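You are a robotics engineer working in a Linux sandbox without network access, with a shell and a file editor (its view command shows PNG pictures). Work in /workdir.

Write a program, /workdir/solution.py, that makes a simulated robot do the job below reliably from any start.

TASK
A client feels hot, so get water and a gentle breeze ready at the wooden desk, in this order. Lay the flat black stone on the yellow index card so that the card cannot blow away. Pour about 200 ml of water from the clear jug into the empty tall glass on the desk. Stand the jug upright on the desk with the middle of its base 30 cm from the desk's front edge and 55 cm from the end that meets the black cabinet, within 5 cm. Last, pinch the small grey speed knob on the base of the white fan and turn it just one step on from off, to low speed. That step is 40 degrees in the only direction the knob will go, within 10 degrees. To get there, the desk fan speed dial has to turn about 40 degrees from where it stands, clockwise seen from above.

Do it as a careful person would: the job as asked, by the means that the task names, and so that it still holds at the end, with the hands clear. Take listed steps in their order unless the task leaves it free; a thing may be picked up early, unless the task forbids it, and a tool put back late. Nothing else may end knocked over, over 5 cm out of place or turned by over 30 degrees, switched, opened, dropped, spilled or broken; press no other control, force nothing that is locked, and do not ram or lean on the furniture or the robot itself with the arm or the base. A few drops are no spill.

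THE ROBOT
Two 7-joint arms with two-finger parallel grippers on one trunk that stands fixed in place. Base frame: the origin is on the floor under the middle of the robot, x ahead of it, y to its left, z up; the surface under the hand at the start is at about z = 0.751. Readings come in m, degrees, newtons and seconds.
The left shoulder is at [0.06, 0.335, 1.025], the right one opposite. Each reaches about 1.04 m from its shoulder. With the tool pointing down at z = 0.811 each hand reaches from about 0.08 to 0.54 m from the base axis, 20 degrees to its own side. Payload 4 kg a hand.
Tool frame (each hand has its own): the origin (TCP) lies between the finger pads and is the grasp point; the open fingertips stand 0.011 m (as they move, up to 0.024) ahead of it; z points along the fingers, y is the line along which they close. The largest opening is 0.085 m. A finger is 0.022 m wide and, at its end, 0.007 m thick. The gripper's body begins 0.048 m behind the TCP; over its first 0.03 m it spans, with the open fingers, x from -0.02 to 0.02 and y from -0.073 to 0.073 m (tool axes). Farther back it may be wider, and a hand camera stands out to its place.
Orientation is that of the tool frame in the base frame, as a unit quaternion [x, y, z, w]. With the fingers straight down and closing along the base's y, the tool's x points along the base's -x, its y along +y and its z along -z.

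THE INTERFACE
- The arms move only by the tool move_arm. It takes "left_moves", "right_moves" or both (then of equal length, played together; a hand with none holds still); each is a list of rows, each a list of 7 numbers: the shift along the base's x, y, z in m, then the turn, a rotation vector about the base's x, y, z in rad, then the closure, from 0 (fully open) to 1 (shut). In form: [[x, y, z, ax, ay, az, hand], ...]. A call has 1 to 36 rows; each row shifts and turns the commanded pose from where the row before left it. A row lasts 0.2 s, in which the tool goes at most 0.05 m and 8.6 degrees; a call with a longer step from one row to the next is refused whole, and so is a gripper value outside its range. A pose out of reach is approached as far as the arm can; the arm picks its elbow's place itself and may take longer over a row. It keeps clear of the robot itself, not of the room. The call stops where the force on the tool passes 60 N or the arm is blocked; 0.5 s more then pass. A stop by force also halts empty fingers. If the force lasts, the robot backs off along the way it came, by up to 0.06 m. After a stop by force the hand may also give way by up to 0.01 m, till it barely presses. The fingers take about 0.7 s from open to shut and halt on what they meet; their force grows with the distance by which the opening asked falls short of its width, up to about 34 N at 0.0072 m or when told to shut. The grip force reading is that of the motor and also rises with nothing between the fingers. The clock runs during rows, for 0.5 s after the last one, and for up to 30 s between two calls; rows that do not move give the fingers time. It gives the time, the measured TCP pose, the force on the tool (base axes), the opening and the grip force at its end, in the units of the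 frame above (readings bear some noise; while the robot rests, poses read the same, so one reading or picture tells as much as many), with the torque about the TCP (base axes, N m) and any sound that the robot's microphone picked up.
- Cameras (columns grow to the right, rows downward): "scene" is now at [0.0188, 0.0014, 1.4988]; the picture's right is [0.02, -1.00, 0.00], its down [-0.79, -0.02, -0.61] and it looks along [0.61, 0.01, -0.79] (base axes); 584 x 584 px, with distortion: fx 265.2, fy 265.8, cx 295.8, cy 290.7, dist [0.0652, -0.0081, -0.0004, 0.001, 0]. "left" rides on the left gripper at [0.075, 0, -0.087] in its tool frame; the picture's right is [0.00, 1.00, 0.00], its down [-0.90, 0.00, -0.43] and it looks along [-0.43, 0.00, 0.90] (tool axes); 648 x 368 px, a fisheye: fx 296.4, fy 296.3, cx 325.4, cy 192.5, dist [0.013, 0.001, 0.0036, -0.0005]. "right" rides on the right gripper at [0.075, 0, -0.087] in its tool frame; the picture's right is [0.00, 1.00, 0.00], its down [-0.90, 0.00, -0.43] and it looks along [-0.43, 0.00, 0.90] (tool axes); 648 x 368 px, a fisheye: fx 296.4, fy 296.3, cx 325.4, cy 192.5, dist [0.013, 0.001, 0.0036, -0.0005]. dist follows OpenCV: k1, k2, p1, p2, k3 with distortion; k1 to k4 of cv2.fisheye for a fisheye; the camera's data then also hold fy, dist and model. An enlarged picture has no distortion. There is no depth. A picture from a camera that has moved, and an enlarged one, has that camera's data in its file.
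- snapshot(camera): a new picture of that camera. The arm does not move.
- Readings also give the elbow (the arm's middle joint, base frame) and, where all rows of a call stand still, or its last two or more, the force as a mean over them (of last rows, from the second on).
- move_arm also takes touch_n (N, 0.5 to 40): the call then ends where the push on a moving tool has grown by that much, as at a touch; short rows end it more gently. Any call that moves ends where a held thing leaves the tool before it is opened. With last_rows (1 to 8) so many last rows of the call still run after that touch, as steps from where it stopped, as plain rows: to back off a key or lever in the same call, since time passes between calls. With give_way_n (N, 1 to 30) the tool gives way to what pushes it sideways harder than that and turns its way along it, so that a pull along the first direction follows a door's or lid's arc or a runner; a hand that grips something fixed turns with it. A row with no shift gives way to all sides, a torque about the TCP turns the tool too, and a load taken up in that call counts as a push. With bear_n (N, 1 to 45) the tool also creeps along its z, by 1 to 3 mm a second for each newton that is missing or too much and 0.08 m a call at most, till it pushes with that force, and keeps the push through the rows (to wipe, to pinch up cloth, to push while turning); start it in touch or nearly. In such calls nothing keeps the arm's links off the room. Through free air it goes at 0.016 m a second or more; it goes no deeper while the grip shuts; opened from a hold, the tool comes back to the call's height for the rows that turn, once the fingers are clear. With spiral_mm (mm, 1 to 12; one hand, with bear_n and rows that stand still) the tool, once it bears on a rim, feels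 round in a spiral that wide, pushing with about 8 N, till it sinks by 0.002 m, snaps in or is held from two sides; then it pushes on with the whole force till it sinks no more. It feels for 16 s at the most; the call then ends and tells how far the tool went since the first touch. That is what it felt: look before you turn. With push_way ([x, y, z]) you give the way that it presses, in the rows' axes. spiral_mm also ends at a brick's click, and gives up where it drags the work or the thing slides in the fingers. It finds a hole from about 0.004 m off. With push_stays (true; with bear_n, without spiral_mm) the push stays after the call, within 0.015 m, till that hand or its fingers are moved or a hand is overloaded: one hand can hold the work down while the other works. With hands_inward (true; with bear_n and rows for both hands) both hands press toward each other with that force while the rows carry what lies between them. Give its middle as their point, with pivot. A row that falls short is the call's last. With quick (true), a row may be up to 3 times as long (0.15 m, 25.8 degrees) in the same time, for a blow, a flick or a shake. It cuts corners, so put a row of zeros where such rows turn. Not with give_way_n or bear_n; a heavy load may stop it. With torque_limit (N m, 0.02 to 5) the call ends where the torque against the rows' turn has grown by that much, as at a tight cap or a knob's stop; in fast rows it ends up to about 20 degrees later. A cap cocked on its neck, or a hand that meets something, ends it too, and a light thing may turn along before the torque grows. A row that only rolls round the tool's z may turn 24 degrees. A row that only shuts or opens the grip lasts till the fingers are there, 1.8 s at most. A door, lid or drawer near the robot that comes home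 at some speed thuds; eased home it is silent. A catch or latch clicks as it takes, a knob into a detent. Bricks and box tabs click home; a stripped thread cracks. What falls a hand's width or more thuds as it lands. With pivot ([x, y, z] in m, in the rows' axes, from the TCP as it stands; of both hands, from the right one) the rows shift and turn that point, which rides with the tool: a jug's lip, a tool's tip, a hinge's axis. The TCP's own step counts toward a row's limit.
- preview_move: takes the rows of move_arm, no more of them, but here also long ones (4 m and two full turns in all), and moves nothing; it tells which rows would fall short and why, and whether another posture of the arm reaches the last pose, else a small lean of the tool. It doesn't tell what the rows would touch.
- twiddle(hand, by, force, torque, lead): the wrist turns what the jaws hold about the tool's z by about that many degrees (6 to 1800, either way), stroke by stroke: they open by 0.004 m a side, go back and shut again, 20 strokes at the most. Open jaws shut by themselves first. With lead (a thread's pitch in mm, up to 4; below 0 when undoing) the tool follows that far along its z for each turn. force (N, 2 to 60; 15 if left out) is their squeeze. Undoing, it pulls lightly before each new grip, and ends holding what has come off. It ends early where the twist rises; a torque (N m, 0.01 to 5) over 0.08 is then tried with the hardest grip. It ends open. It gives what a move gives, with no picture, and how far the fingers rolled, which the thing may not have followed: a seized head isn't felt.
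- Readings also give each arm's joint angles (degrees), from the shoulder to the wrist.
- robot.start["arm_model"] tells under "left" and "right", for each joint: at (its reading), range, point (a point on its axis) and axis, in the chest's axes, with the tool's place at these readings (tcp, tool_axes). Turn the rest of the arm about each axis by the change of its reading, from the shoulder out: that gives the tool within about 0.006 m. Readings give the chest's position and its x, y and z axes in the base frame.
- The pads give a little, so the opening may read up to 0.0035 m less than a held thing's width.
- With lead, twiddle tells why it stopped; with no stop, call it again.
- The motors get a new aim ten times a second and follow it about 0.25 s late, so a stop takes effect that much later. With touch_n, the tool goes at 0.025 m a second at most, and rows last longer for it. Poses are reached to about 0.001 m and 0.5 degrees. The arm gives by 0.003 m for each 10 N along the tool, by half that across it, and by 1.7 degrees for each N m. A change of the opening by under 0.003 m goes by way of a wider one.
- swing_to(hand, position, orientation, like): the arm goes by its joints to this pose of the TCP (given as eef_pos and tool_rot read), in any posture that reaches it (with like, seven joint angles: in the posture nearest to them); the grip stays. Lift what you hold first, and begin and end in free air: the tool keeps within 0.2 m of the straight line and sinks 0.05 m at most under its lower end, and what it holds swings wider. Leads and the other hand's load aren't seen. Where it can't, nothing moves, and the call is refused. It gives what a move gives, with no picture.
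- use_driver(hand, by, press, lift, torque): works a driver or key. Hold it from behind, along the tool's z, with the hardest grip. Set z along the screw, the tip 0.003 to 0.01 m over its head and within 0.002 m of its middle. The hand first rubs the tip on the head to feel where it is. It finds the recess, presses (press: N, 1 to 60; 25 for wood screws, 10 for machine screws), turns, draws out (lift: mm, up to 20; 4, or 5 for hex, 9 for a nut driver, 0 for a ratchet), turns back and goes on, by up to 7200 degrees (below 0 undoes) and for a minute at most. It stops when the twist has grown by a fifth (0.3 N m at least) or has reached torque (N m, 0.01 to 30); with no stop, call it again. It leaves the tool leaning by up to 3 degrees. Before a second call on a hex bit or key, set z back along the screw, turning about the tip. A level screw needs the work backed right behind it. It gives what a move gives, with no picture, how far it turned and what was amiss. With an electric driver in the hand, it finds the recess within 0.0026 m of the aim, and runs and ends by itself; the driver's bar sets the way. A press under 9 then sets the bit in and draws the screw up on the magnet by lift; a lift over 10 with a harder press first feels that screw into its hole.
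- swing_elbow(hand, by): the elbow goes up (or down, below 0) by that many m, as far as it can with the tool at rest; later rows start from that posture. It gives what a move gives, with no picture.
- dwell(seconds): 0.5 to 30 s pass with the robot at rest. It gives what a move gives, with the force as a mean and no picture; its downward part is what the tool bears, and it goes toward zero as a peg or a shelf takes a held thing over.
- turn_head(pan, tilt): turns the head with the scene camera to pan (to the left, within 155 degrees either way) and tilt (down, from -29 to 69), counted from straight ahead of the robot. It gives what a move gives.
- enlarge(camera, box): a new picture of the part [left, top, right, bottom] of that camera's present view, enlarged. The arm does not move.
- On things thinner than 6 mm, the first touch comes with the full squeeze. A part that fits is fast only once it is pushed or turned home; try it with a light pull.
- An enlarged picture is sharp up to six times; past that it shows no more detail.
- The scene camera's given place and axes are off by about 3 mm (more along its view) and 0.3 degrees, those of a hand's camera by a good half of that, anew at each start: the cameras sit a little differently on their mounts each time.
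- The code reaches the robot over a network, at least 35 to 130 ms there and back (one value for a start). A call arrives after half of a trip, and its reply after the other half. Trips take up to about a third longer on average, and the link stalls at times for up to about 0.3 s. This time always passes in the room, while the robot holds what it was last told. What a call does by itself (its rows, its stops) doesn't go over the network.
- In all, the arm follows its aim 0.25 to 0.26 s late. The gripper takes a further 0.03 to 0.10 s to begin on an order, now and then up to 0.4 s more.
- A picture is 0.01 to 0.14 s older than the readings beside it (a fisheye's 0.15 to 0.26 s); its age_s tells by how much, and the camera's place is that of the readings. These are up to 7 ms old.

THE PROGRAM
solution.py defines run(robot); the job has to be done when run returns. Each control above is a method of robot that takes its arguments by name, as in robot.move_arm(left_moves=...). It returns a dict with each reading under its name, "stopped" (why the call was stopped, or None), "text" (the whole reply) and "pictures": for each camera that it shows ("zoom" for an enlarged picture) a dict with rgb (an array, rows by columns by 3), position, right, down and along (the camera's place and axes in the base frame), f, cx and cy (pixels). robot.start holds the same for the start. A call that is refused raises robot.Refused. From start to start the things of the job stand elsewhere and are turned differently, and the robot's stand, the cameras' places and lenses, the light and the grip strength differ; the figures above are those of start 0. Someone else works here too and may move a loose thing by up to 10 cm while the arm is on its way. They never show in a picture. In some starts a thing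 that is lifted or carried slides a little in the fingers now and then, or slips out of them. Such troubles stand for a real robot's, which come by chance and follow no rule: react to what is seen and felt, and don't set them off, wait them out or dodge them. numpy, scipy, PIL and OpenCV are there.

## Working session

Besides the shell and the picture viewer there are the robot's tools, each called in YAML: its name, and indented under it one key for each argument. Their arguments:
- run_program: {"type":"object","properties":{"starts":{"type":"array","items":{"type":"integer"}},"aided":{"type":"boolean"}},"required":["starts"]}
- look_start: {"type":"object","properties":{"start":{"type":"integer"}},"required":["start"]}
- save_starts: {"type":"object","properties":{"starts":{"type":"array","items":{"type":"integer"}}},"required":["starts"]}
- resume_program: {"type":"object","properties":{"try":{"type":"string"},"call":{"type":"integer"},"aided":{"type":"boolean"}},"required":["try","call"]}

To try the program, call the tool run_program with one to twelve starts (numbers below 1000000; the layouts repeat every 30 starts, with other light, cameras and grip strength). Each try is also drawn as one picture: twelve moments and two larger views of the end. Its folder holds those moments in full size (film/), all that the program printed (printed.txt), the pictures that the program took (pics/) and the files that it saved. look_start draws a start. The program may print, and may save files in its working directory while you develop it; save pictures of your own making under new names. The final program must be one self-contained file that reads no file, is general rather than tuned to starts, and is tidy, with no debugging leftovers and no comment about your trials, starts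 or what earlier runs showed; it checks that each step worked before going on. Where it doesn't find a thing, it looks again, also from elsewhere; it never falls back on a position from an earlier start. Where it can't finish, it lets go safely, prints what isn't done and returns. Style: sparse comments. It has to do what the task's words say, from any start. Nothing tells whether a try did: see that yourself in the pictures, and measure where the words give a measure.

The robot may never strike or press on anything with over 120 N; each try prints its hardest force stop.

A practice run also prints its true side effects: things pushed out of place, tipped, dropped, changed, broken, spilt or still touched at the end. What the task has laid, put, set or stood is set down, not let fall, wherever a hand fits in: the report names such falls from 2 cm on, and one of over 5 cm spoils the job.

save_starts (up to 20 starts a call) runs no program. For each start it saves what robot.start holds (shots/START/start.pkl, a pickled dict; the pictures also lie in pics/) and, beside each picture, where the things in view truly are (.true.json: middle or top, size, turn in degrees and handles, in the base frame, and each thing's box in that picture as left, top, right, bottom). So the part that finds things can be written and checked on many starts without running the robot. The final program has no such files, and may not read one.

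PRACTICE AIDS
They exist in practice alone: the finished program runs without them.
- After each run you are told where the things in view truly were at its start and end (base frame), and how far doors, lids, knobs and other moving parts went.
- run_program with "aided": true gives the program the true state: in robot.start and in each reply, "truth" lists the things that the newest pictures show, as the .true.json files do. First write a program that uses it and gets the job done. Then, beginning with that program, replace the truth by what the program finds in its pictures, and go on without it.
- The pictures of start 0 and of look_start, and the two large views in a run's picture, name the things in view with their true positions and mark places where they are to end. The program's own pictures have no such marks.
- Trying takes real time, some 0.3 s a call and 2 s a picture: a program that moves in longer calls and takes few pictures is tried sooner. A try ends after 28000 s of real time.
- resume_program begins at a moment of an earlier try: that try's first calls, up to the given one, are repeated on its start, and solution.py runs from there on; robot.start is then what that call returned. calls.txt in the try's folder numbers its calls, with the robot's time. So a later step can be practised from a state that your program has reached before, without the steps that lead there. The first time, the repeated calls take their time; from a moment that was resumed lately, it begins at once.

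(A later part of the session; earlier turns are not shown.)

```bash
cd /workdir; cat src/a_base.py src/b_vision.py
```

```text
"""Weights the card with the stone, pours a glass of water, stands the jug in its place and sets the fan to low."""
from contextlib import suppress
from dataclasses import dataclass
from types import SimpleNamespace

import cv2
import numpy as np
from numpy.linalg import inv, norm
from scipy import ndimage, stats
from scipy.spatial.transform import Rotation

DESK = 0.751
RNG = np.random.default_rng(0)


class Failed(Exception):
    """A step could not be done."""


# Poses are 4 x 4 matrices, or stacks of them. Angles are in degrees.

def shift(x=0.0, y=0.0, z=0.0):
    offset = np.stack(np.broadcast_arrays(x, y, z), -1)
    pose = np.tile(np.eye(4), offset.shape[:-1] + (1, 1))
    pose[..., :3, 3] = offset
    return pose


def turn(axis, degrees):
    i, j = {'x': (1, 2), 'y': (2, 0), 'z': (0, 1)}[axis]
    angle = np.radians(degrees)
    pose = shift(np.zeros_like(angle))
    pose[..., i, i] = pose[..., j, j] = np.cos(angle)
    pose[..., j, i], pose[..., i, j] = np.sin(angle), -np.sin(angle)
    return pose


def standing(x, y, heading=0.0):
    return shift(x, y, DESK) @ turn('z', heading)


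def aimed(heading, pitch):
    """The tool pointing along heading and down by pitch, its camera on top."""
    return turn('z', heading) @ turn('y', pitch + 90) @ turn('z', 180)


def place(pose):
    return pose[..., :3, 3]


def spot(pose):
    return pose[..., :2, 3]


def heading_of(pose):
    return np.degrees(np.arctan2(pose[..., 1, 0], pose[..., 0, 0]))


def tilt_of(pose):
    return np.degrees(np.arccos(min(pose[2, 2], 1)))


def wrapped(degrees, period=360):
    return (degrees + period / 2) % period - period / 2


def carried(pose, points):
    return points @ np.swapaxes(pose[..., :3, :3], -1, -2) + place(pose)[..., None, :]


def twist(start, end):
    """The shift and the rotation vector that lead from one pose to another."""
    spin = Rotation.from_matrix(end[..., :3, :3] @ np.swapaxes(start[..., :3, :3], -1, -2)).as_rotvec()
    return np.concatenate([place(end) - place(start), spin], -1)


def twisted(pose, by):
    moved = np.array(np.broadcast_to(pose, by.shape[:-1] + (4, 4)))
    moved[..., :3, :3] = Rotation.from_rotvec(by[..., 3:]).as_matrix() @ moved[..., :3, :3]
    moved[..., :3, 3] += by[..., :3]
    return moved


def combinations(*choices):
    return [grid.ravel() for grid in np.meshgrid(*choices, indexing='ij')]


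# Seeing

@dataclass(eq=False)
class Thing:
    """A thing's outline (a dark line, or an edge with the lower shade inside) and its bulk as upright cylinders."""
    name: str
    points: np.ndarray
    shade: tuple
    contrast: float
    width: float
    enough: float
    line: bool = False
    period: float = 360
    farthest: float = 1.1
    bulk: tuple = ()  # x, y, radius, bottom, top


AROUND = np.linspace(-np.pi, np.pi, 48, endpoint=False)


def ring(radius, height, squash=1.0):
    return np.stack(np.broadcast_arrays(radius * np.cos(AROUND), squash * radius * np.sin(AROUND), height), -1)


def oblong(length, width, height):
    corners = np.array([(-1, -1), (1, -1), (1, 1), (-1, 1), (-1, -1)]) * (length / 2, width / 2)
    sides = np.concatenate([np.linspace(a, b, 10)[1:-1] for a, b in zip(corners, corners[1:])])
    return np.column_stack([sides, np.full(len(sides), height)])


GREY = np.array([0.3, 0.5, 0.2])
DARK = np.log(50)
CARD_SIZE = np.array([0.127, 0.076])
JUG = Thing('jug', ring(0.0488 + 0.0131 * np.exp(-(AROUND / 0.346) ** 2), 0.209), GREY, 0.35, 0.003, 0.42, line=True,
            bulk=((0, 0, 0.062, 0, 0.21), (-0.085, 0, 0.028, 0.04, 0.19)))
GLASS = Thing('glass', ring(0.0332, 0.157), GREY, 0.35, 0.002, 0.42, line=True, period=0, farthest=0.72,
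              bulk=((0, 0, 0.036, 0, 0.158),))
STONE = Thing('stone', ring(0.0375, 0.011, 0.755), (2, 0, -1), 0.9, 0.006, 0.66, period=180, farthest=0.82,
              bulk=((-0.009, 0, 0.029, 0, 0.032), (0.009, 0, 0.029, 0, 0.032)))
CARD = Thing('card', oblong(*CARD_SIZE, 0.002), (-0.5, -0.5, 1), 0.8, 0.005, 0.4, period=180,
             bulk=((-0.03, 0, 0.048, 0, 0.002), (0.03, 0, 0.048, 0, 0.002)))
FAN = Thing('fan', ring(0.108, 0.006), (1, 0, -1), 0.25, 0.006, 0.5, period=0,
            bulk=tuple((-0.02, y, 0.06, 0.12, 0.41) for y in (-0.085, 0, 0.085)))
KNOB = Thing('knob', ring(0.0152, np.where(np.cos(AROUND) < 0, 0.036, 0.05)), GREY, 0.4, 0.002, 0.45, period=0)
MARK = Thing('mark', oblong(0.0075, 0.0022, 0.061), -GREY, 0.4, 0.0006, 0.45, period=180)
LIP = shift(0.062, 0, 0.209)


def cylinders(things):
    """The bulk of things at their poses, in the base frame."""
    return np.array([(*spot(pose @ shift(x, y)), radius, DESK + bottom, DESK + top)
                     for thing, pose in things.items() for x, y, radius, bottom, top in thing.bulk])


class Picture:
    def __init__(self, data, camera):
        self.data, self.camera = data, camera
        self.eye = np.array(data['position'], float)
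        self.axes = np.array([data['right'], data['down'], data['along']], np.float32)
        self.light = np.log(data['rgb'].astype(np.float32) + 6)

    def project(self, points):
        data = self.data
        x, y, z = np.moveaxis((points - self.eye).astype(np.float32) @ self.axes.T, -1, 0)
        k = [float(value) for value in data.get('dist', ())]
        if data.get('model') == 'fisheye':
            radius = np.hypot(x, y) + 1e-9
            angle = np.arctan2(radius, z)
            scale = angle * np.polyval(k[::-1] + [1], angle ** 2) / radius
        else:
            scale = 1 / np.maximum(z, 1e-3)
            if k:
                scale *= np.polyval([k[4], k[1], k[0], 1], np.minimum((x * x + y * y) * scale ** 2, 4))
        pixels = [data['f'] * x * scale + data['cx'], data.get('fy', data['f']) * y * scale + data['cy']]
        return np.stack(pixels, -1).astype(np.float32)

    def pixels_across(self, length, near):
        return length * self.data['f'] / max(0.1, norm(near - self.eye))

    def scorer(self, thing, near):
        """A function that tells, from 0 to 1, how much of the thing's outline shows at each of some poses."""
        reach = max(1.3, self.pixels_across(thing.width, near))
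        image = cv2.GaussianBlur(self.light @ np.float32(thing.shade), (0, 0), 0.35 * reach)

        def score(poses):
            pixels = self.project(carried(poses, thing.points))
            along = np.roll(pixels, -1, 1) - np.roll(pixels, 1, 1)
            out = along[..., ::-1] * np.float32([-reach, reach]) / (np.hypot(along[..., :1], along[..., 1:]) + 1e-6)
            inner, outer = sample(image, pixels - out), sample(image, pixels + out)
            contrast = outer - inner
            if thing.line:  # against the dark a rim shows bright, or not at all
                middle, beside = sample(image, pixels), np.maximum(inner, outer)
                contrast = np.maximum(np.minimum(inner, outer) - middle,
                                      (beside < DARK) * np.maximum(middle - beside, 0.05))
            return np.tanh(np.fmax(contrast, 0) / thing.contrast).mean(1)
        return score

    def matches(self, thing, near, reach, count=1):
        """The thing's likeliest poses on the desk within reach of a spot, as (score, pose)."""
        score = self.scorer(thing, centre_of(thing, near))
        pitch = thing.width * (0.8 if thing.line else 1.2)
        x, y = (np.arange(low, high, pitch) for low, high in zip(near - reach, near + reach))
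        grid = np.column_stack(combinations(x, y, np.arange(0, 180, 15) if thing.period == 180 else [0]))
        scores = np.concatenate([score(standing(*part.T)) for part in np.array_split(grid, len(grid) // 5000 + 1)])
        found = []
        for _ in range(count):
            seed = grid[scores.argmax()]
            scores[norm(grid[:, :2] - seed[:2], axis=1) < 0.04] = 0
            step = np.array([pitch, pitch, 10 if thing.period else 0])
            trials = seed + RNG.uniform(-1, 1, (3000, 3)) * (1.5 * pitch, 1.5 * pitch, thing.period / 2)
            best, top = climb(lambda values: score(standing(*values.T)), trials, step / 2)
            found.append((top, standing(*best)))
        return sorted(found, key=lambda each: -each[0])

    def find(self, thing, near, reach, hidden=0.0):
        """The thing's pose, or None. So large a share of its outline may be hidden."""
        score, pose = self.matches(thing, near, reach, 2 if reach > 0.05 else 1)[0]
        return pose if score > thing.enough * (1 - hidden) else None

    def find_held_jug(self, expected, tool):
        """The jug's pose in the fingers, where it may have swung a lot and slid a little, or None."""
        mouth = expected @ shift(z=LIP[2, 3])
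        score = self.scorer(JUG, place(mouth))
        spread = np.array([0.008, 0.008, 0.008, 0.11, 0.11, 0.11])
        trials = spread * RNG.normal(size=(20000, 6))
        trials[:, :3] += np.cross(trials[:, 3:], place(mouth) - place(tool))

        def fit(changes):
            moves = twisted(mouth, changes) @ inv(mouth)
            slide = norm(place(moves @ tool) - place(tool), axis=1)
            return score(moves @ expected) - (slide / 0.045) ** 2 - (norm(changes[:, 3:], axis=1) / 0.9) ** 2

        best, top = climb(fit, trials, spread / 3, 20)
        return twisted(mouth, best) @ inv(mouth) @ expected if top > 0.3 else None


def sample(image, pixels):
    return cv2.remap(image, pixels, None, cv2.INTER_LINEAR, borderValue=(np.nan,) * 4)


def centre_of(thing, near):
    return np.array([*near, DESK + thing.points[:, 2].mean()])


def climb(score, trials, step, rounds=14):
    """The best of the trials, bettered by ever smaller random steps, and its score."""
    for _ in range(rounds):
        best = trials[np.argsort(-score(trials))[:20]]
        trials = np.concatenate([best, np.repeat(best, 15, 0) + step * RNG.normal(size=(300, len(step)))])
        step = step * 0.02 ** (1 / rounds)
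    scores = score(trials)
    return trials[scores.argmax()], scores.max()


class Eyes:
    def __init__(self, robot):
        self.robot, self.pan, self.head = robot, None, None

    def face(self, pan):
        if pan != self.pan:
            self.robot.turn_head(pan=pan, tilt=52)
            self.pan, self.head = pan, self.snapshot('scene')
        return self.head

    def snapshot(self, camera):
        return Picture(self.robot.snapshot(camera=camera)['pictures'][camera], camera)

    def enlarged(self, view, middle, half):
        size = np.array(view.light.shape[1::-1])
        half = np.clip(half, 20, size.min() / 2)
        middle = np.clip(middle, half, size - half)
        box = [int(edge) for edge in (*(middle - half), *(middle + half))]
        return Picture(self.robot.enlarge(camera=view.camera, box=box)['pictures']['zoom'], view.camera)

    def overview(self):
        data = self.head.data
        return self.enlarged(self.head, (data['cx'], data['cy']), 0.78 * data['f'])

    def close_up(self, point, radius, view=None):
        view = view or self.head
        return self.enlarged(view, view.project(point), view.pixels_across(radius, point))

    def closely(self, thing, near, reach, view):
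        radius = reach + norm(thing.points[:, :2], axis=1).max() + 0.02
        return self.close_up(centre_of(thing, near), radius, view)

    def glance(self, thing, near, reach, view=None):
        return self.closely(thing, near, reach, view).find(thing, near, reach)

    def search(self, thing, view):
        """Looks all over the desk, then closely at the likeliest places, and takes the best of them."""
        picture = self.overview() if view is self.head else view
        middle, reach = np.array([(0.16 + thing.farthest) / 2, 0]), np.array([(thing.farthest - 0.16) / 2, 0.52])
        guesses = [spot(pose) for _, pose in picture.matches(thing, middle, reach, 4)]
        found = [self.closely(thing, near, 0.04, view).matches(thing, near, 0.04)[0] for near in guesses]
        score, pose = max(found, key=lambda each: each[0])
        return pose if score > thing.enough else None
```

```bash
cd /workdir; cat src/c_desk.py src/d_arm.py
```

```text
class Desk:
    """The desk's edges and a rough height map of what stays on it, from one picture of the head camera."""
    CELL = 0.005
    LOW = (0.1, -0.75)
    HEIGHTS = (0.02, 0.05, 0.075, 0.1, 0.24)
    END_CAP = 0.058  # the dark, rounded end of the top, beyond the wood

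    def __init__(self, picture, loose):
        x, y = np.meshgrid(*(np.arange(low, low + size, self.CELL) for low, size in zip(self.LOW, (1.1, 1.6))),
                           indexing='ij')
        cells = np.dstack([x, y, np.full_like(x, DESK)])
        light = sample(cv2.GaussianBlur(picture.light, (0, 0), 1), picture.project(cells))
        warmth = light[..., 0] - light[..., 2]
        wood = (abs(x - 0.5) < 0.2) & (abs(y) < 0.35) & np.isfinite(warmth)
        lit = light[..., 1] > np.median(light[wood, 1]) - 1.1
        redder = warmth - np.median(warmth[wood])
        trend = np.dstack([np.ones_like(x), x, y, x * y, y * y])
        for _ in range(3):
            labels, _ = ndimage.label(ndimage.binary_opening((abs(redder) < 0.13) & lit, iterations=2))
            wood = labels == np.bincount(labels[labels > 0]).argmax()
            redder = warmth - trend @ np.linalg.lstsq(trend[wood], warmth[wood], rcond=None)[0]

        columns, rows = (wood.sum(0) > 30) & (abs(y[0]) < 0.4), wood.sum(1) > 30
        slope = stats.siegelslopes(np.where(wood, x, 9).min(0)[columns], y[0, columns])[0]
        self.inward = np.array([1, -slope]) / np.hypot(1, slope)
        self.leftward = np.array([-self.inward[1], self.inward[0]])
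        depth, along = cells[..., :2] @ self.inward, cells[..., :2] @ self.leftward
        self.front = np.median(np.where(wood, depth, 9).min(0)[columns])
        self.back = np.percentile(np.where(wood, depth, 0).max(0)[columns], 70)
        self.end = np.percentile(np.where(wood, along, 9).min(1)[rows], 25) - self.END_CAP
        if not 0.6 < self.back - self.front < 1.0 or not self.LOW[1] < self.end < -0.2:
            raise Failed("the desk's edges are not to be seen")

        for *middle, radius, bottom, top in cylinders(loose):
            points = np.concatenate([ring(radius + 0.02, bottom), ring(radius + 0.02, top)]) + (*middle, 0)
            shadow = picture.eye + (points - picture.eye) * (DESK - picture.eye[2]) / (points - picture.eye)[:, 2:]
            hull = cv2.convexHull(np.int32((shadow[:, 1::-1] - self.LOW[::-1]) / self.CELL))
            covered = cv2.fillConvexPoly(np.zeros(x.shape, np.uint8), hull, 1) > 0
            wood |= covered & ((top < DESK + 0.05) | (redder < 0.2))
        on_top = (depth > self.front + 0.01) & (depth < self.back - 0.01) & (along > self.end + self.END_CAP + 0.01)
        clutter = ndimage.binary_opening(~wood & on_top & np.isfinite(warmth))

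        # A thing is no taller than its silhouette allows; only those that reach up to the wall count as tall.
        labels, _ = ndimage.label(clutter)
        tall = clutter & np.isin(labels, labels[depth > self.back - 0.03])
        gaps = []
        for below in (0,) + self.HEIGHTS[:-1]:
            stretch = (picture.eye[2] - DESK) / (picture.eye[2] - DESK - below)
            behind = picture.eye[:2] + (cells[..., :2] - picture.eye[:2]) * stretch
            clutter = clutter & self.lookup(~wood, behind) & (tall if below == self.HEIGHTS[-2] else True)
            gaps.append(ndimage.distance_transform_edt(~clutter) * self.CELL)
        self.gaps = np.dstack(gaps)

    def lookup(self, grid, spots):
        index = np.clip(np.rint((spots - self.LOW) / self.CELL).astype(int), 0, np.array(grid.shape[:2]) - 1)
        return grid[index[..., 0], index[..., 1]]

    def at(self, from_front, from_end):
        return (np.multiply.outer(self.front + from_front, self.inward)
                + np.multiply.outer(self.end + from_end, self.leftward))

    def room(self, points):
        """How far the points are from the wall and from the things that stay where they are."""
        above = np.maximum(points[..., 2:] - DESK - self.HEIGHTS, 0)
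        nearest = np.sqrt((self.lookup(self.gaps, points[..., :2]) ** 2 + above ** 2).min(-1))
        return np.minimum(nearest, self.back + 0.03 - points[..., :2] @ self.inward)


# Moving

SLOW = 0.07


class Chain:
    """An arm's kinematics, for many postures at once."""

    def __init__(self, start, side):
        model = start['arm_model'][side]
        chest = shift(*start['chest position'])
        chest[:3, :3] = np.transpose(start['chest axes'])
        self.zero = np.radians(model['at'])
        self.low, self.high = np.radians(model['range']).T
        self.points = carried(chest, np.array(model['point']))
        axes = np.array(model['axis']) @ chest[:3, :3].T
        self.axes = axes / norm(axes, axis=1, keepdims=True)
        self.screws = np.zeros((7, 4, 4))
        self.screws[:, :3, :3] = np.cross(np.eye(3), self.axes[:, None])
        self.screws[:, :3, 3] = np.cross(self.points, self.axes)
        self.tool = chest @ shift(*model['tcp'])
        self.tool[:3, :3] = Rotation.from_matrix(chest[:3, :3] @ np.transpose(model['tool_axes'])).as_matrix()

    def forward(self, joints):
        """The tool's pose, and each joint's point and axis."""
        pose, points, axes = shift(np.zeros(len(joints))), [], []
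        angles = (joints - self.zero).T[..., None, None]
        for angle, screw, point, axis in zip(angles, self.screws, self.points, self.axes):
            points.append(pose[:, :3, :3] @ point + place(pose))
            axes.append(pose[:, :3, :3] @ axis)
            pose = pose @ (np.eye(4) + np.sin(angle) * screw + (1 - np.cos(angle)) * (screw @ screw))
        return pose @ self.tool, np.stack(points, 1), np.stack(axes, 1)

    def toward(self, joints, target, rounds):
        """Follows the target with the least motion of the joints, as the robot does."""
        for _ in range(rounds):
            tool, points, axes = self.forward(joints)
            effects = np.concatenate([np.cross(axes, place(tool)[:, None] - points), axes], -1)
            square = np.swapaxes(effects, 1, 2) @ effects + 1e-4 * np.eye(6)
            change = (effects @ np.linalg.solve(square, twist(tool, target)[..., None]))[..., 0]
            change /= np.maximum(1, abs(change).max(1, keepdims=True) / 0.3)
            joints = np.clip(joints + change, self.low, self.high)
        return joints


class Arm:
    WIDEST = 0.085

    def __init__(self, robot, side):
        self.robot, self.side = robot, side
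        self.chain = Chain(robot.start, side)
        self.outward = np.sign(self.chain.points[1, 1])
        self.rest = shift(0.3, 0.49 * self.outward, 1.21) @ aimed(0, 90)
        self.closure = 0.0
        self.read(robot.start)
        self.aim = self.pose

    def read(self, reply):
        self.pose = shift(*reply[f'{self.side}_eef_pos'])
        self.pose[:3, :3] = Rotation.from_quat(reply[f'{self.side}_tool_rot']).as_matrix()
        self.joints = np.radians(reply[f'{self.side}_joint angles'])
        self.opening = reply[f'{self.side}_opening']
        self.force = np.array(reply.get(f'{self.side}_mean force', reply[f'{self.side}_ft_force']))
        self.load, self.torque = -self.force[2], reply[f'{self.side}_ft_torque']
        if reply['stopped']:
            self.aim = self.pose
        return reply['stopped']

    def play(self, steps, **options):
        rows = [[*map(float, step), float(self.closure)] for step in steps]
        return self.read(self.robot.move_arm(**{f'{self.side}_moves': rows}, **options))

    def go(self, pose, speed=0.15, touch=None):
        """Moves straight to a pose, easing in and out. With touch (N) it returns False if it met something."""
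        by = twist(self.aim, pose)
        count = int(max(norm(by[:3]), norm(by[3:]) / 3) / (0.2 * speed)) + 2
        time = np.linspace(0, 1, count + 1)
        steps = np.outer(np.diff(3 * time ** 2 - 2 * time ** 3), by)
        for first in range(0, count, 36):
            stop = self.play(steps[first:first + 36], **({'touch_n': touch} if touch else {}))
            if stop and not touch:
                raise Failed(f'the {self.side} arm was stopped: {stop}')
            if stop:
                return False
        self.aim = pose
        return True

    def feel_to(self, pose):
        """Moves slowly to a pose, and backs off if something is in the way."""
        start = self.aim
        self.go(pose, 0.04, touch=4)
        if norm(place(self.pose) - place(pose)) > 0.008:
            self.go(start, 0.05)
            raise Failed(f'the {self.side} hand met something on its way')

    def wipe(self, by):
        """Slides the fingertips sideways, pressing lightly on what they touch, and lifts them off."""
        self.play([np.array([*by, 0, 0, 0, 0]) / 10] * 10, bear_n=5)
        self.play([(0, 0, 0.003, 0, 0, 0)] * 8)
        self.aim = self.pose

    def give_way(self, per_newton):
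        """Follows the force on the hand in small steps until none is left."""
        step = np.zeros(3)
        for _ in range(15):
            self.aim = shift(*step) @ self.aim
            self.play([np.pad(step, (0, 3))] + [np.zeros(6)] * 3)
            if norm(self.force) < 1.5:
                return
            step = self.force * min(per_newton, 0.004 / norm(self.force))

    def swing(self, pose, like):
        try:
            self.read(self.robot.swing_to(hand=self.side, position=place(pose).tolist(), like=np.degrees(like).tolist(),
                                          orientation=Rotation.from_matrix(pose[:3, :3]).as_quat().tolist()))
            self.aim = self.pose
        except self.robot.Refused:
            self.go(pose)

    def open(self, width):
        self.closure = 1 - min(width, self.WIDEST) / self.WIDEST
        self.play([np.zeros(6)])

    def pinch(self, thinnest, thickest):
        self.open(0)
        if not thinnest < self.opening < thickest:
            raise Failed(f'the {self.side} fingers shut to {self.opening * 1000:.0f} mm')

    def holds(self):
        if self.closure == 1:
            self.open(0)
        return self.closure == 1 and self.opening > 0.003

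    def let_go(self, width):
        """Takes the load off the fingers, opens them and draws them back, yielding wherever they catch."""
        self.give_way(0.0004)
        self.open(width)
        for length in (0.01, 0.02, 0.03, 0.04):
            self.give_way(0.003)
            self.go(self.aim @ shift(z=-length), 0.05)

    def weigh(self, seconds):
        self.read(self.robot.dwell(seconds=seconds))
        return self.load

    def overhead(self, pose):
        """The pose raised above the loose things and drawn in, where the arm is free to swing."""
        raised = shift(z=np.maximum(0, 1.08 - place(pose)[..., 2])) @ pose
        wrist = place(raised @ shift(z=-0.31)) - self.chain.points[1]
        far = norm(wrist[..., :2], axis=-1)
        excess = np.maximum(far - np.sqrt(np.maximum(0.62 ** 2 - wrist[..., 2] ** 2, 0.1)), place(pose)[..., 0] - 0.62)
        return shift(*(-np.maximum(excess, 0) / far * wrist[..., :2].T)) @ raised

    def park(self):
        if norm(place(self.aim) - place(self.rest)) > 0.02:
            self.go(self.overhead(self.aim))
            self.swing(self.rest, np.radians([0, 0, 0, 80, 0, 100, 0]))


# Balls (x, y, z, radius) that fill the hand with its camera, and the jug.
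HAND = np.array([(0, 0, -0.11, 0.042), (0, 0, -0.2, 0.048), (0, 0, -0.31, 0.055)]
                + [(x, side * y, z, radius) for side in (-1, 1) for x, y, z, radius in
                   ((0, 0.036, -0.015, 0.012), (0, 0.05, -0.06, 0.024), (0.07, 0.02, -0.095, 0.022),
                    (0.05, 0.025, -0.175, 0.028))])
JUG_BALLS = np.array([(0, 0, 0.065, 0.06), (0, 0, 0.16, 0.054), (0.055, 0, 0.2, 0.01), (-0.085, 0, 0.11, 0.03)]
                     + [(*point, 0) for point in ring(0.06, 0)[::6]])
STONE_BALLS = np.array([(*point, 0) for point in ring(0.037, 0, 0.76)[::8]])
WEIGHT_AT = shift(-0.006, 0, 0.071)  # in the jug
HOPELESS = 10
POSTURES = np.radians([(0, 30, 0, 90, 0, 50, 0), (-30, 45, -40, 95, 0, 40, 35), (-55, 65, -78, 100, 0, 30, 70)])


class Ways:
    """Many ways that an arm might go, tried side by side. A way is dearer the nearer it comes to a limit or a thing.

    each holds an array for every choice made so far, with an entry for each way.
    """

    def __init__(self, arm, room, **chosen):
        self.arm, self.room, self.balls = arm, room, None
        first = dict(chosen, joints=arm.joints, tool=arm.aim, load=0.0, price=0.0, strain=np.zeros(9))
        self.each = SimpleNamespace(**{name: np.array([value]) for name, value in first.items()})

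    def costs(self):
        return self.each.price + (self.each.strain ** 2).sum(1) + HOPELESS * (self.each.strain.max(1) >= 1)

    def pick(self, index):
        vars(self.each).update({name: values[index] for name, values in vars(self.each).items()})

    def keep(self, count=None):
        order = np.argsort(self.costs())[:count]
        self.pick(order[:max(1, (self.costs()[order] < HOPELESS).sum())])

    def branch(self, price=0.0, **choices):
        """Goes on from every way with every one of the choices."""
        count = len(next(iter(choices.values())))
        old, new = combinations(np.arange(len(self.each.price)), np.arange(count))
        self.pick(old)
        vars(self.each).update({name: np.asarray(values)[new] for name, values in choices.items()})
        self.each.price = self.each.price + np.broadcast_to(price, count)[new]

    def best(self, purpose):
        self.keep(1)
        if self.costs()[0] >= HOPELESS:
            raise Failed(f'the arm has no way to {purpose}')
        return SimpleNamespace(**{name: values[0] for name, values in vars(self.each).items()})

    def body(self, joints):
        """Balls that fill the arm from the elbow on, as middles and radii."""
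        tool, points, _ = self.arm.chain.forward(joints)
        forearm = np.linspace(points[:, 3], points[:, 5], 4, endpoint=False, axis=1)
        return np.concatenate([carried(tool, HAND[:, :3]), forearm], 1), np.concatenate([HAND[:, 3], [0.055] * 4])

    def arrive(self, joints, target=None, haste=0.0, sideways=True):
        """Notes how much of each margin the postures use up: nothing at 0, all of it at 1."""
        chain, each = self.arm.chain, self.each
        tool, points, axes = chain.forward(joints)
        miss = 0 if target is None else norm(twist(tool, target) * (1, 1, 1, 0.2, 0.2, 0.2), axis=1)
        slack = np.minimum(joints - chain.low, chain.high - joints).min(1)
        middles, radii = self.body(joints)
        arm_room = (np.minimum(self.room(middles), middles[..., 2] - DESK + 0.025) - radii).min(1)
        held, held_room = tool, 1
        if self.balls is not None:
            held = tool @ inv(each.held)
            held_room = (self.room(carried(held, self.balls[:, :3])) - self.balls[:, 3]).min(1)
        shoulder, elbow, wrist = points[:, 1], points[:, 3], points[:, 5]
        on_shoulder = 19.4 * (elbow + wrist - 2 * shoulder) + (10.4 + each.load[:, None]) * (place(tool) - shoulder)
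        on_wrist = 10.4 * (place(tool) - wrist) + each.load[:, None] * (place(held @ WEIGHT_AT) - wrist)
        torques = abs(np.cross(axes[:, [1, 4, 5]], np.stack([on_shoulder, on_wrist, on_wrist], 1))[..., 2])
        strain = [miss / 0.004 - 0.25, 1 - slack / 0.25, haste / 6 - 0.5, abs(joints[:, 5]) / 4,
                  (1.0 - elbow[:, 2]) / 0.1, (torques[:, 0] - 30) / 5, (torques[:, 1:].max(1) - 6.9) / 0.75,
                  1 - arm_room / 0.045, (1 - held_room / 0.03) * sideways]
        each.strain = np.maximum(each.strain, np.stack(np.broadcast_arrays(*strain), 1))

    def enter(self, pose):
        """Swings the arm by its joints to over the poses, in several postures."""
        each = self.each
        each.tool = each.entry = self.arm.overhead(pose)
        self.branch(like=POSTURES)
        each.like = self.arm.chain.toward(each.like, each.entry, 25)
        for share in np.arange(1, 8) / 8:
            self.arrive(each.joints + share * (each.like - each.joints))
        each.joints = each.like
        self.arrive(each.joints, each.entry)
        self.keep()

    def go(self, target):
        each = self.each
        by = twist(each.tool, target)
        length = 4 * norm(by[:, :3], axis=1) + norm(by[:, 3:], axis=1)
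        count = int(length.max() / 0.16) + 1
        for share in np.arange(1, count + 1) / count:
            pose = twisted(each.tool, share * by)
            joints = self.arm.chain.toward(each.joints, pose, 3)
            haste = abs(joints - each.joints).max(1) / (length / count + 0.02)
            self.arrive(joints, pose, haste, norm(by[:, :2], axis=1) > 0.02)
            each.price = each.price + 0.02 * norm(joints - each.joints, axis=1)
            each.joints = joints
        each.tool = target
        self.keep()

    def follow(self, route):
        """Goes through the poses that route(each) lists."""
        for index in range(len(route(self.each))):
            self.go(route(self.each)[index])
```

```bash
cd /workdir; sed -n 1,330p src/e_job.py
```

```text
# The job

WANTED_ML = 200
NEWTONS_PER_ML = 0.00981
ML_PER_DEGREE = 30
KNOB_STEP = 42.5  # just into the first speed
JUG_HEADINGS = np.arange(-180, 180, 20)
LEEWAY = np.concatenate([np.zeros((1, 2))] + [ring(radius, 0)[::3, :2] for radius in (0.012, 0.023, 0.033)])
CARGO = {JUG: (JUG_BALLS, 15.0), STONE: (STONE_BALLS, 1.0)}


def grips(grip, hanging, jaws, price, height=0.045, rise=0.0, tip=0.0):
    """Tool poses in a thing's frame, and what the thing's weight makes of them once it hangs in the fingers.

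    jaws: the opening to come in with, and the least and the most that the fingers may shut to.
    height: how high the thing is carried. rise: how far the hand comes down before it moves in.
    tip: how far the jug is leant forward while it is carried, which eases its leverage on the fingers.
    """
    height, rise, tip = (np.broadcast_to(value, len(grip)) for value in (height, rise, tip))
    return dict(grip=grip, hanging=hanging, jaws=[jaws] * len(grip), price=price, height=height, rise=rise, tip=tip)


def stone_grips():
    """Across the stone, with the lowest part of the fingertips just over the desk and near the stone's middle."""
    heading, lean = combinations([-15, 0, 15, 165, 180, 195], [-30, -15, 0, 15, 30])
    side = np.sign(lean)
    grip = turn('z', heading) @ shift(0.005 * side, 0, 0.003) @ aimed(0, 90 + lean) @ shift(-0.011 * side, 0, -0.019)
    return grips(grip, grip, (0.085, 0.048, 0.078), (lean / 30) ** 2 + abs(wrapped(heading, 180)) / 100, height=0.04)


def handle_grips():
    """From the side, with the spout to the right of the hand. The jug is carried low, or higher over other things."""
    pitch, height = combinations([20, 35], [0.045, 0.115])
    grip, hanging = (turn('z', 180) @ shift(0.1015, 0, 0.13) @ turn('y', lean) @ aimed(-90, pitch) for lean in (8, 21))
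    price = 0.4 * (pitch > 20) + 0.4 * (height > 0.05)
    return grips(grip, hanging, (0.038, 0.011, 0.032), price, height, rise=0.1, tip=24)


def rim_grips():
    """Along the rim. The hold is firmest away from the handle, with the fingers steep or pointing toward it."""
    site, side, pitch = combinations([-130, -105, -80, -55, 55, 80, 105, 130], [-90, 90], [45, 60, 80])
    rim = turn('z', site) @ shift(0.0485, 0, np.where(pitch < 50, 0.196, 0.19))
    grip, hanging = (rim @ turn('y', sag) @ aimed(side, pitch) for sag in (0, 3))
    price = 0.1 + 0.1 * (pitch < 50) + 0.3 * (abs(site) > 120) + (site * side < 0) * (90 - pitch) / 100
    return grips(grip, hanging, (0.036, 0.003, 0.018), price)


def reaching(pose, way):
    """The tool's poses over a thing, before it and at it."""
    at = pose @ way.grip
    before = at @ shift(z=-0.1)
    return [shift(z=way.rise) @ before, before, at]


def leant(pose, degrees):
    """The pose tipped forward over the edge of the jug's foot."""
    return pose @ shift(0.06) @ turn('y', degrees) @ shift(-0.06)


def lifting(way):
    """A jug too far off for the arm's strength is drawn nearer, with all the lift that the arm can give."""
    ease = shift(z=0.01 * (norm(spot(way.drag), axis=-1) > 0))
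    eased = ease @ shift(z=0.01) @ way.origin @ way.grip
    return [eased, way.drag @ ease @ eased, way.drag @ shift(z=way.height) @ leant(way.origin, way.tip) @ way.hanging]


def lowering(way):
    """The tool's poses that bring a thing over its place, let it touch down, and right it."""
    landing = leant(way.target, way.tip) @ way.hanging
    return [shift(z=way.height) @ landing, landing, leant(way.target, way.tip / 2) @ way.grip, way.target @ way.grip]


def pouring(glass, way, tilt, back=0.014, up=0.02):
    """The jug's pose with its lip so far back from the glass's middle and above its rim, and its foot off the desk."""
    height = np.maximum(0.158 + up, way.height + LIP[2, 3] * np.cos(np.radians(tilt)))
    return standing(*spot(glass), way.heading) @ shift(-back, 0, height) @ turn('y', tilt) @ inv(LIP)


def tilting(glass, way):
    """The tool's poses that bring the jug to the glass and tilt it, short of pouring."""
    return [pouring(glass, way, 25, 0.06, 0.09) @ way.hanging, pouring(glass, way, 48, 0.03, 0.06) @ way.grip,
            pouring(glass, way, 57, 0.02, 0.04) @ way.grip]


def off_card(card, spots):
    """How far the spots lie outside the card, or inside it if below zero."""
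    beyond = abs((spots - spot(card)) @ card[:2, :2]) - CARD_SIZE / 2
    return norm(np.maximum(beyond, 0), axis=-1) + np.minimum(beyond.max(-1), 0)


def all_round(spots, prices, headings):
    which, heading = combinations(np.arange(len(spots)), headings)
    return dict(target=standing(*spots[which].T, heading), price=prices[which])


def joined(*choices):
    return {name: np.concatenate([each[name] for each in choices]) for name in choices[0]}


class Job:
    """Each step looks first, returns True if its work is done, and otherwise makes one go at it."""

    def __init__(self, robot):
        self.left, self.right = Arm(robot, 'left'), Arm(robot, 'right')
        self.eyes = Eyes(robot)
        self.things = {}
        self.desk = self.goal = self.knob_off = None
        self.poured, self.nudged = 0.0, False
        self.failed = []  # grips and pouring headings that went wrong

    def clear(self):
        """Sets down whatever a hand still holds, and parks both."""
        for arm in (self.left, self.right):
            if arm.closure == 1:
                if arm is self.left and arm.holds():
                    arm.go(shift(z=-0.2) @ arm.aim, 0.02, touch=max(4, arm.load))
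                arm.let_go(max(arm.opening + 0.022, 0.036))
            arm.park()

    # Looking

    def views(self):
        for pan in (0, 25, -25):
            yield self.eyes.face(pan)
        for arm in (self.left, self.right):
            arm.go(shift(0.45, 0.2 * arm.outward, 1.2) @ aimed(-15 * arm.outward, 35))
            yield self.eyes.snapshot(arm.side)
            arm.park()

    def locate(self, thing):
        """Finds a thing anew: about its last place, then all over the desk, then from elsewhere."""
        self.eyes.face(0)
        pose = self.eyes.glance(thing, spot(self.things[thing]), 0.11) if thing in self.things else None
        if pose is None:
            found = (self.eyes.search(thing, view) for view in self.views())
            pose = next((each for each in found if each is not None), None)
            self.clear()
            self.eyes.face(0)
        if pose is None:
            raise Failed(f'the {thing.name} is nowhere to be seen')
        self.things[thing] = pose
        return pose

    def stayed(self, thing, picture, within):
        """Takes the thing's pose from a new picture, and tells whether that is about where it was."""
        known = self.things[thing]
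        reach = 0.055 if thing is STONE else 0.12  # farther out, a finger could pass for the stone
        seen = picture.find(thing, spot(known), reach, hidden=0.2)
        if seen is None:
            raise Failed(f'the {thing.name} is out of sight')
        turned = wrapped(heading_of(seen) - heading_of(known), thing.period or 360)
        if thing is JUG and abs(turned) > 10:  # the fingers hide its spout
            turned = 0
        self.things[thing] = standing(*spot(seen), heading_of(known) + turned)
        return norm(spot(seen) - spot(known)) < within

    def survey(self):
        loose = {thing: self.locate(thing) for thing in (JUG, GLASS, STONE, CARD)}
        self.desk = Desk(self.eyes.overview(), loose)
        self.goal = self.desk.at(0.3, 0.55)
        self.locate(FAN)
        return True

    # Planning

    def room(self, *without):
        """A function that tells how far points are from all things but these."""
        robot = [(-0.05, 0, 0.08, 0, 2)]
        bulk = np.concatenate([robot, cylinders({k: v for k, v in self.things.items() if k not in (CARD, *without)})])

        def room(points):
            nearest = np.full(points.shape[:-1], 1.0) if self.desk in without else self.desk.room(points)
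            for x, y, radius, bottom, top in bulk:
                beside = np.hypot(points[..., 0] - x, points[..., 1] - y) - radius
                over = np.maximum(points[..., 2] - top, bottom - points[..., 2] if bottom > DESK else -1)
                gap = np.hypot(np.maximum(beside, 0), np.maximum(over, 0)) + np.minimum(np.maximum(beside, over), 0)
                nearest = np.minimum(nearest, gap)
            return nearest
        return room

    def surcharges(self, choices):
        return np.array([0.5 * sum(np.array_equal(choice, failed) for failed in self.failed) for choice in choices])

    def weight(self, thing):
        return CARGO[thing][1] - self.poured * NEWTONS_PER_ML

    def plan_taking(self, thing, choices, origins, may_drag=False):
        """Ways to grip the thing at one of some poses, and to lift it."""
        ways = Ways(self.left, self.room(thing))
        ways.branch(origin=origins, which=np.arange(len(origins)))
        ways.branch(**dict(choices, price=choices['price'] + self.surcharges(choices['grip'])))
        each = ways.each
        ways.enter(reaching(each.origin, each)[0])
        ways.follow(lambda each: reaching(each.origin, each))
        ways.branch(**(self.drags() if may_drag else dict(drag=[shift()])))
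        ways.balls, each.held, each.load = CARGO[thing][0], each.grip, each.load + self.weight(thing) / 4
        ways.follow(lambda each: lifting(each)[:2])
        each.held, each.load = each.hanging, 4 * each.load
        ways.go(lifting(each)[2])
        return ways

    def drags(self):
        """The shifts by which the jug may be drawn over the desk; those across the card are dear."""
        far = norm(spot(self.things[JUG]) - self.left.chain.points[1, :2]) - np.array([0.64, 0.69, 0.73, 0.77])
        length, heading = combinations(far[far > 0], np.radians([140, 160, 180, 200, 220]))
        slides = np.concatenate([np.zeros((1, 2)), (length * [np.cos(heading), np.sin(heading)]).T])
        gap = off_card(self.things[CARD], spot(self.things[JUG]) + np.linspace(0, slides, 8)).min(0)
        length = norm(slides, axis=1)
        return dict(drag=shift(*slides.T), price=(length > 0) * (0.2 + length + 20 * np.maximum(0.07 - gap, 0)))

    def plan_holding(self, thing, way):
        """Ways on from where the hand now holds the thing."""
        ways = Ways(self.left, self.room(thing), grip=way.grip, hanging=way.hanging, held=way.hanging,
                    rise=way.rise, height=way.height, tip=way.tip, jaws=way.jaws)
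        ways.balls, ways.each.load = CARGO[thing][0], ways.each.load + self.weight(thing)
        return ways

    def plan_putting(self, ways, targets):
        ways.keep(max(20, 3000 // len(targets['price'])))
        ways.branch(**targets)
        ways.follow(lambda each: lowering(each)[:2])
        ways.balls, ways.each.load = None, 0 * ways.each.load
        ways.follow(lambda each: reaching(each.target, each)[::-1])
        ways.go(self.left.overhead(ways.each.tool))
        return ways

    def plan_pouring(self, ways):
        """Pours in which the head camera can see the glass's rim and the jug's mouth."""
        glass, each, eye = self.things[GLASS], ways.each, self.eyes.head.eye
        headings = np.arange(-210, -95, 10)
        ways.branch(heading=headings, price=self.surcharges(headings))
        ways.go(tilting(glass, each)[0])
        ways.room, each.held = self.room(JUG, GLASS), each.grip
        ways.follow(lambda each: tilting(glass, each)[1:] + [pouring(glass, each, 66) @ each.grip])
        jug = pouring(glass, each, 66)
        mouth = place(jug @ shift(z=LIP[2, 3]))
        middles, radii = ways.body(each.joints)
        with_jug = np.concatenate([middles, carried(jug, JUG_BALLS[:2, :3])], 1), np.append(radii, JUG_BALLS[:2, 3])
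        for point, (middles, radii) in ((mouth, (middles, radii)), (centre_of(GLASS, spot(glass))[None], with_jug)):
            sight = (eye - point) / norm(eye - point, axis=1, keepdims=True)
            free = (norm(np.cross(middles - point[:, None], sight[:, None]), axis=2) - radii).min(1)
            each.price = each.price + np.clip(1 - free / 0.04, 0, 1.5) ** 2
        facing = (jug[:, :3, 2] * (eye - mouth)).sum(1) / norm(eye - mouth, axis=1)
        each.price = each.price + 0.5 * np.maximum(1 - facing / 0.4, 0) ** 2
        each.load = each.load - 1.5  # most of the water wanted has run out by now
        ways.go(pouring(glass, each, 76) @ each.grip)
        return ways

    def jug_room(self, spots):
        return self.room(JUG)(place(standing(*spots.T))) - 0.06

    def free_targets(self):
        """Poses for the jug on the bare desk, away from its final place."""
        spots = self.desk.at(*combinations(np.arange(0.15, 0.55, 0.06), np.arange(0.49, 0.86, 0.06)))
        room = np.minimum(self.jug_room(spots), off_card(self.things[CARD], spots) - 0.05)
        prices = (np.maximum(1 - room / 0.05, 0) ** 2 + 0.5 * norm(spots - self.desk.at(0.38, 0.55), axis=1)
                  + HOPELESS * ((room < 0.015) | (norm(spots - self.goal, axis=1) < 0.08)))
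        best = np.argsort(prices)[:12]
        return all_round(spots[best], prices[best], JUG_HEADINGS)

    def goal_targets(self):
        """Poses for the jug at its final place, as far off the card and the stone as that allows."""
        spots = self.goal + LEEWAY
        room = self.jug_room(spots)
        prices = (0.3 * (norm(LEEWAY, axis=1) / 0.033) ** 2 + np.maximum(1 - room / 0.02, 0) ** 2
                  + HOPELESS * (room < 0.002) + np.maximum(1 - off_card(self.things[CARD], spots) / 0.066, 0))
        best = np.argsort(prices)[:6]
        targets = all_round(spots[best], prices[best] - min(prices.min(), 2), JUG_HEADINGS)
        middle = spot(targets['target'] @ shift(-0.023))  # of the jug with its handle
        return dict(targets, price=targets['price'] + 30 * np.maximum(norm(middle - self.goal, axis=1) - 0.036, 0))

    def card_targets(self):
        """Poses for the stone on the card, leaving room for the jug."""
        offset, heading = combinations(np.linspace(-0.032, 0.032, 9), np.arange(0, 360, 20))
        stones = self.things[CARD] @ shift(offset) @ turn('z', heading)
        gap = norm(carried(stones, STONE.points)[..., :2] - self.goal, axis=2).min(1)
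        prices = 300 * offset ** 2 + 200 * np.maximum(0.095 - gap, 0) ** 2
        return dict(target=stones, price=prices - prices.min())

    # Handling

    def hover(self, thing, way):
        """Brings the open hand over the thing, and centres it there by its own camera."""
        self.left.open(way.jaws[0])
        self.left.swing(way.entry, way.like)
        self.left.go(reaching(way.origin, way)[0])
        if not self.stayed(thing, self.eyes.snapshot('left'), 0.035):
            raise Failed(f'the {thing.name} has been moved')
        way.origin = self.things[thing]
        self.left.go(reaching(way.origin, way)[0])

    def take(self, thing, way):
        self.hover(thing, way)
        arm, (_, before, at) = self.left, reaching(way.origin, way)
        self.failed.append(way.grip)
        if way.rise:
            arm.feel_to(before)
        arm.feel_to(at)
        arm.pinch(*way.jaws[1:])
        for pose in lifting(way):
            arm.go(pose, 0.04)
        self.check_hold(thing, way)
        self.failed.pop()

    def check_hold(self, thing, way):
        self.left.pinch(*way.jaws[1:])
        if self.left.load < self.weight(thing) - 3:
            raise Failed(f'the {thing.name} does not hang in the fingers')

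    def regrip(self, way, grip, picture):
        """Corrects the grip in effect by how the jug shows in a picture. Tells how far its foot was off, or None."""
        tool = self.left.aim
        seen = picture.find_held_jug(tool @ inv(grip), tool)
        if seen is None:
            return None
        slip = inv(seen) @ tool @ inv(grip)
        way.grip, way.hanging = slip @ way.grip, slip @ way.hanging
        return norm(place(slip))

    def looks_true(self, way):
        """Corrects a hold on the handle by sight, and tells whether it was about right."""
        mouth = place(self.left.aim @ inv(way.hanging) @ shift(z=LIP[2, 3]))
        return (self.regrip(way, way.hanging, self.eyes.close_up(mouth, 0.11)) or 0) < 0.012

    def feels_true(self, way):
        """Corrects a hold on the rim by where the weight acts. The jug may lean until it is down, or it would creep."""
        arm, planned = self.left, way.hanging
        expected = place(arm.pose @ inv(way.grip) @ WEIGHT_AT) - place(arm.pose)
```

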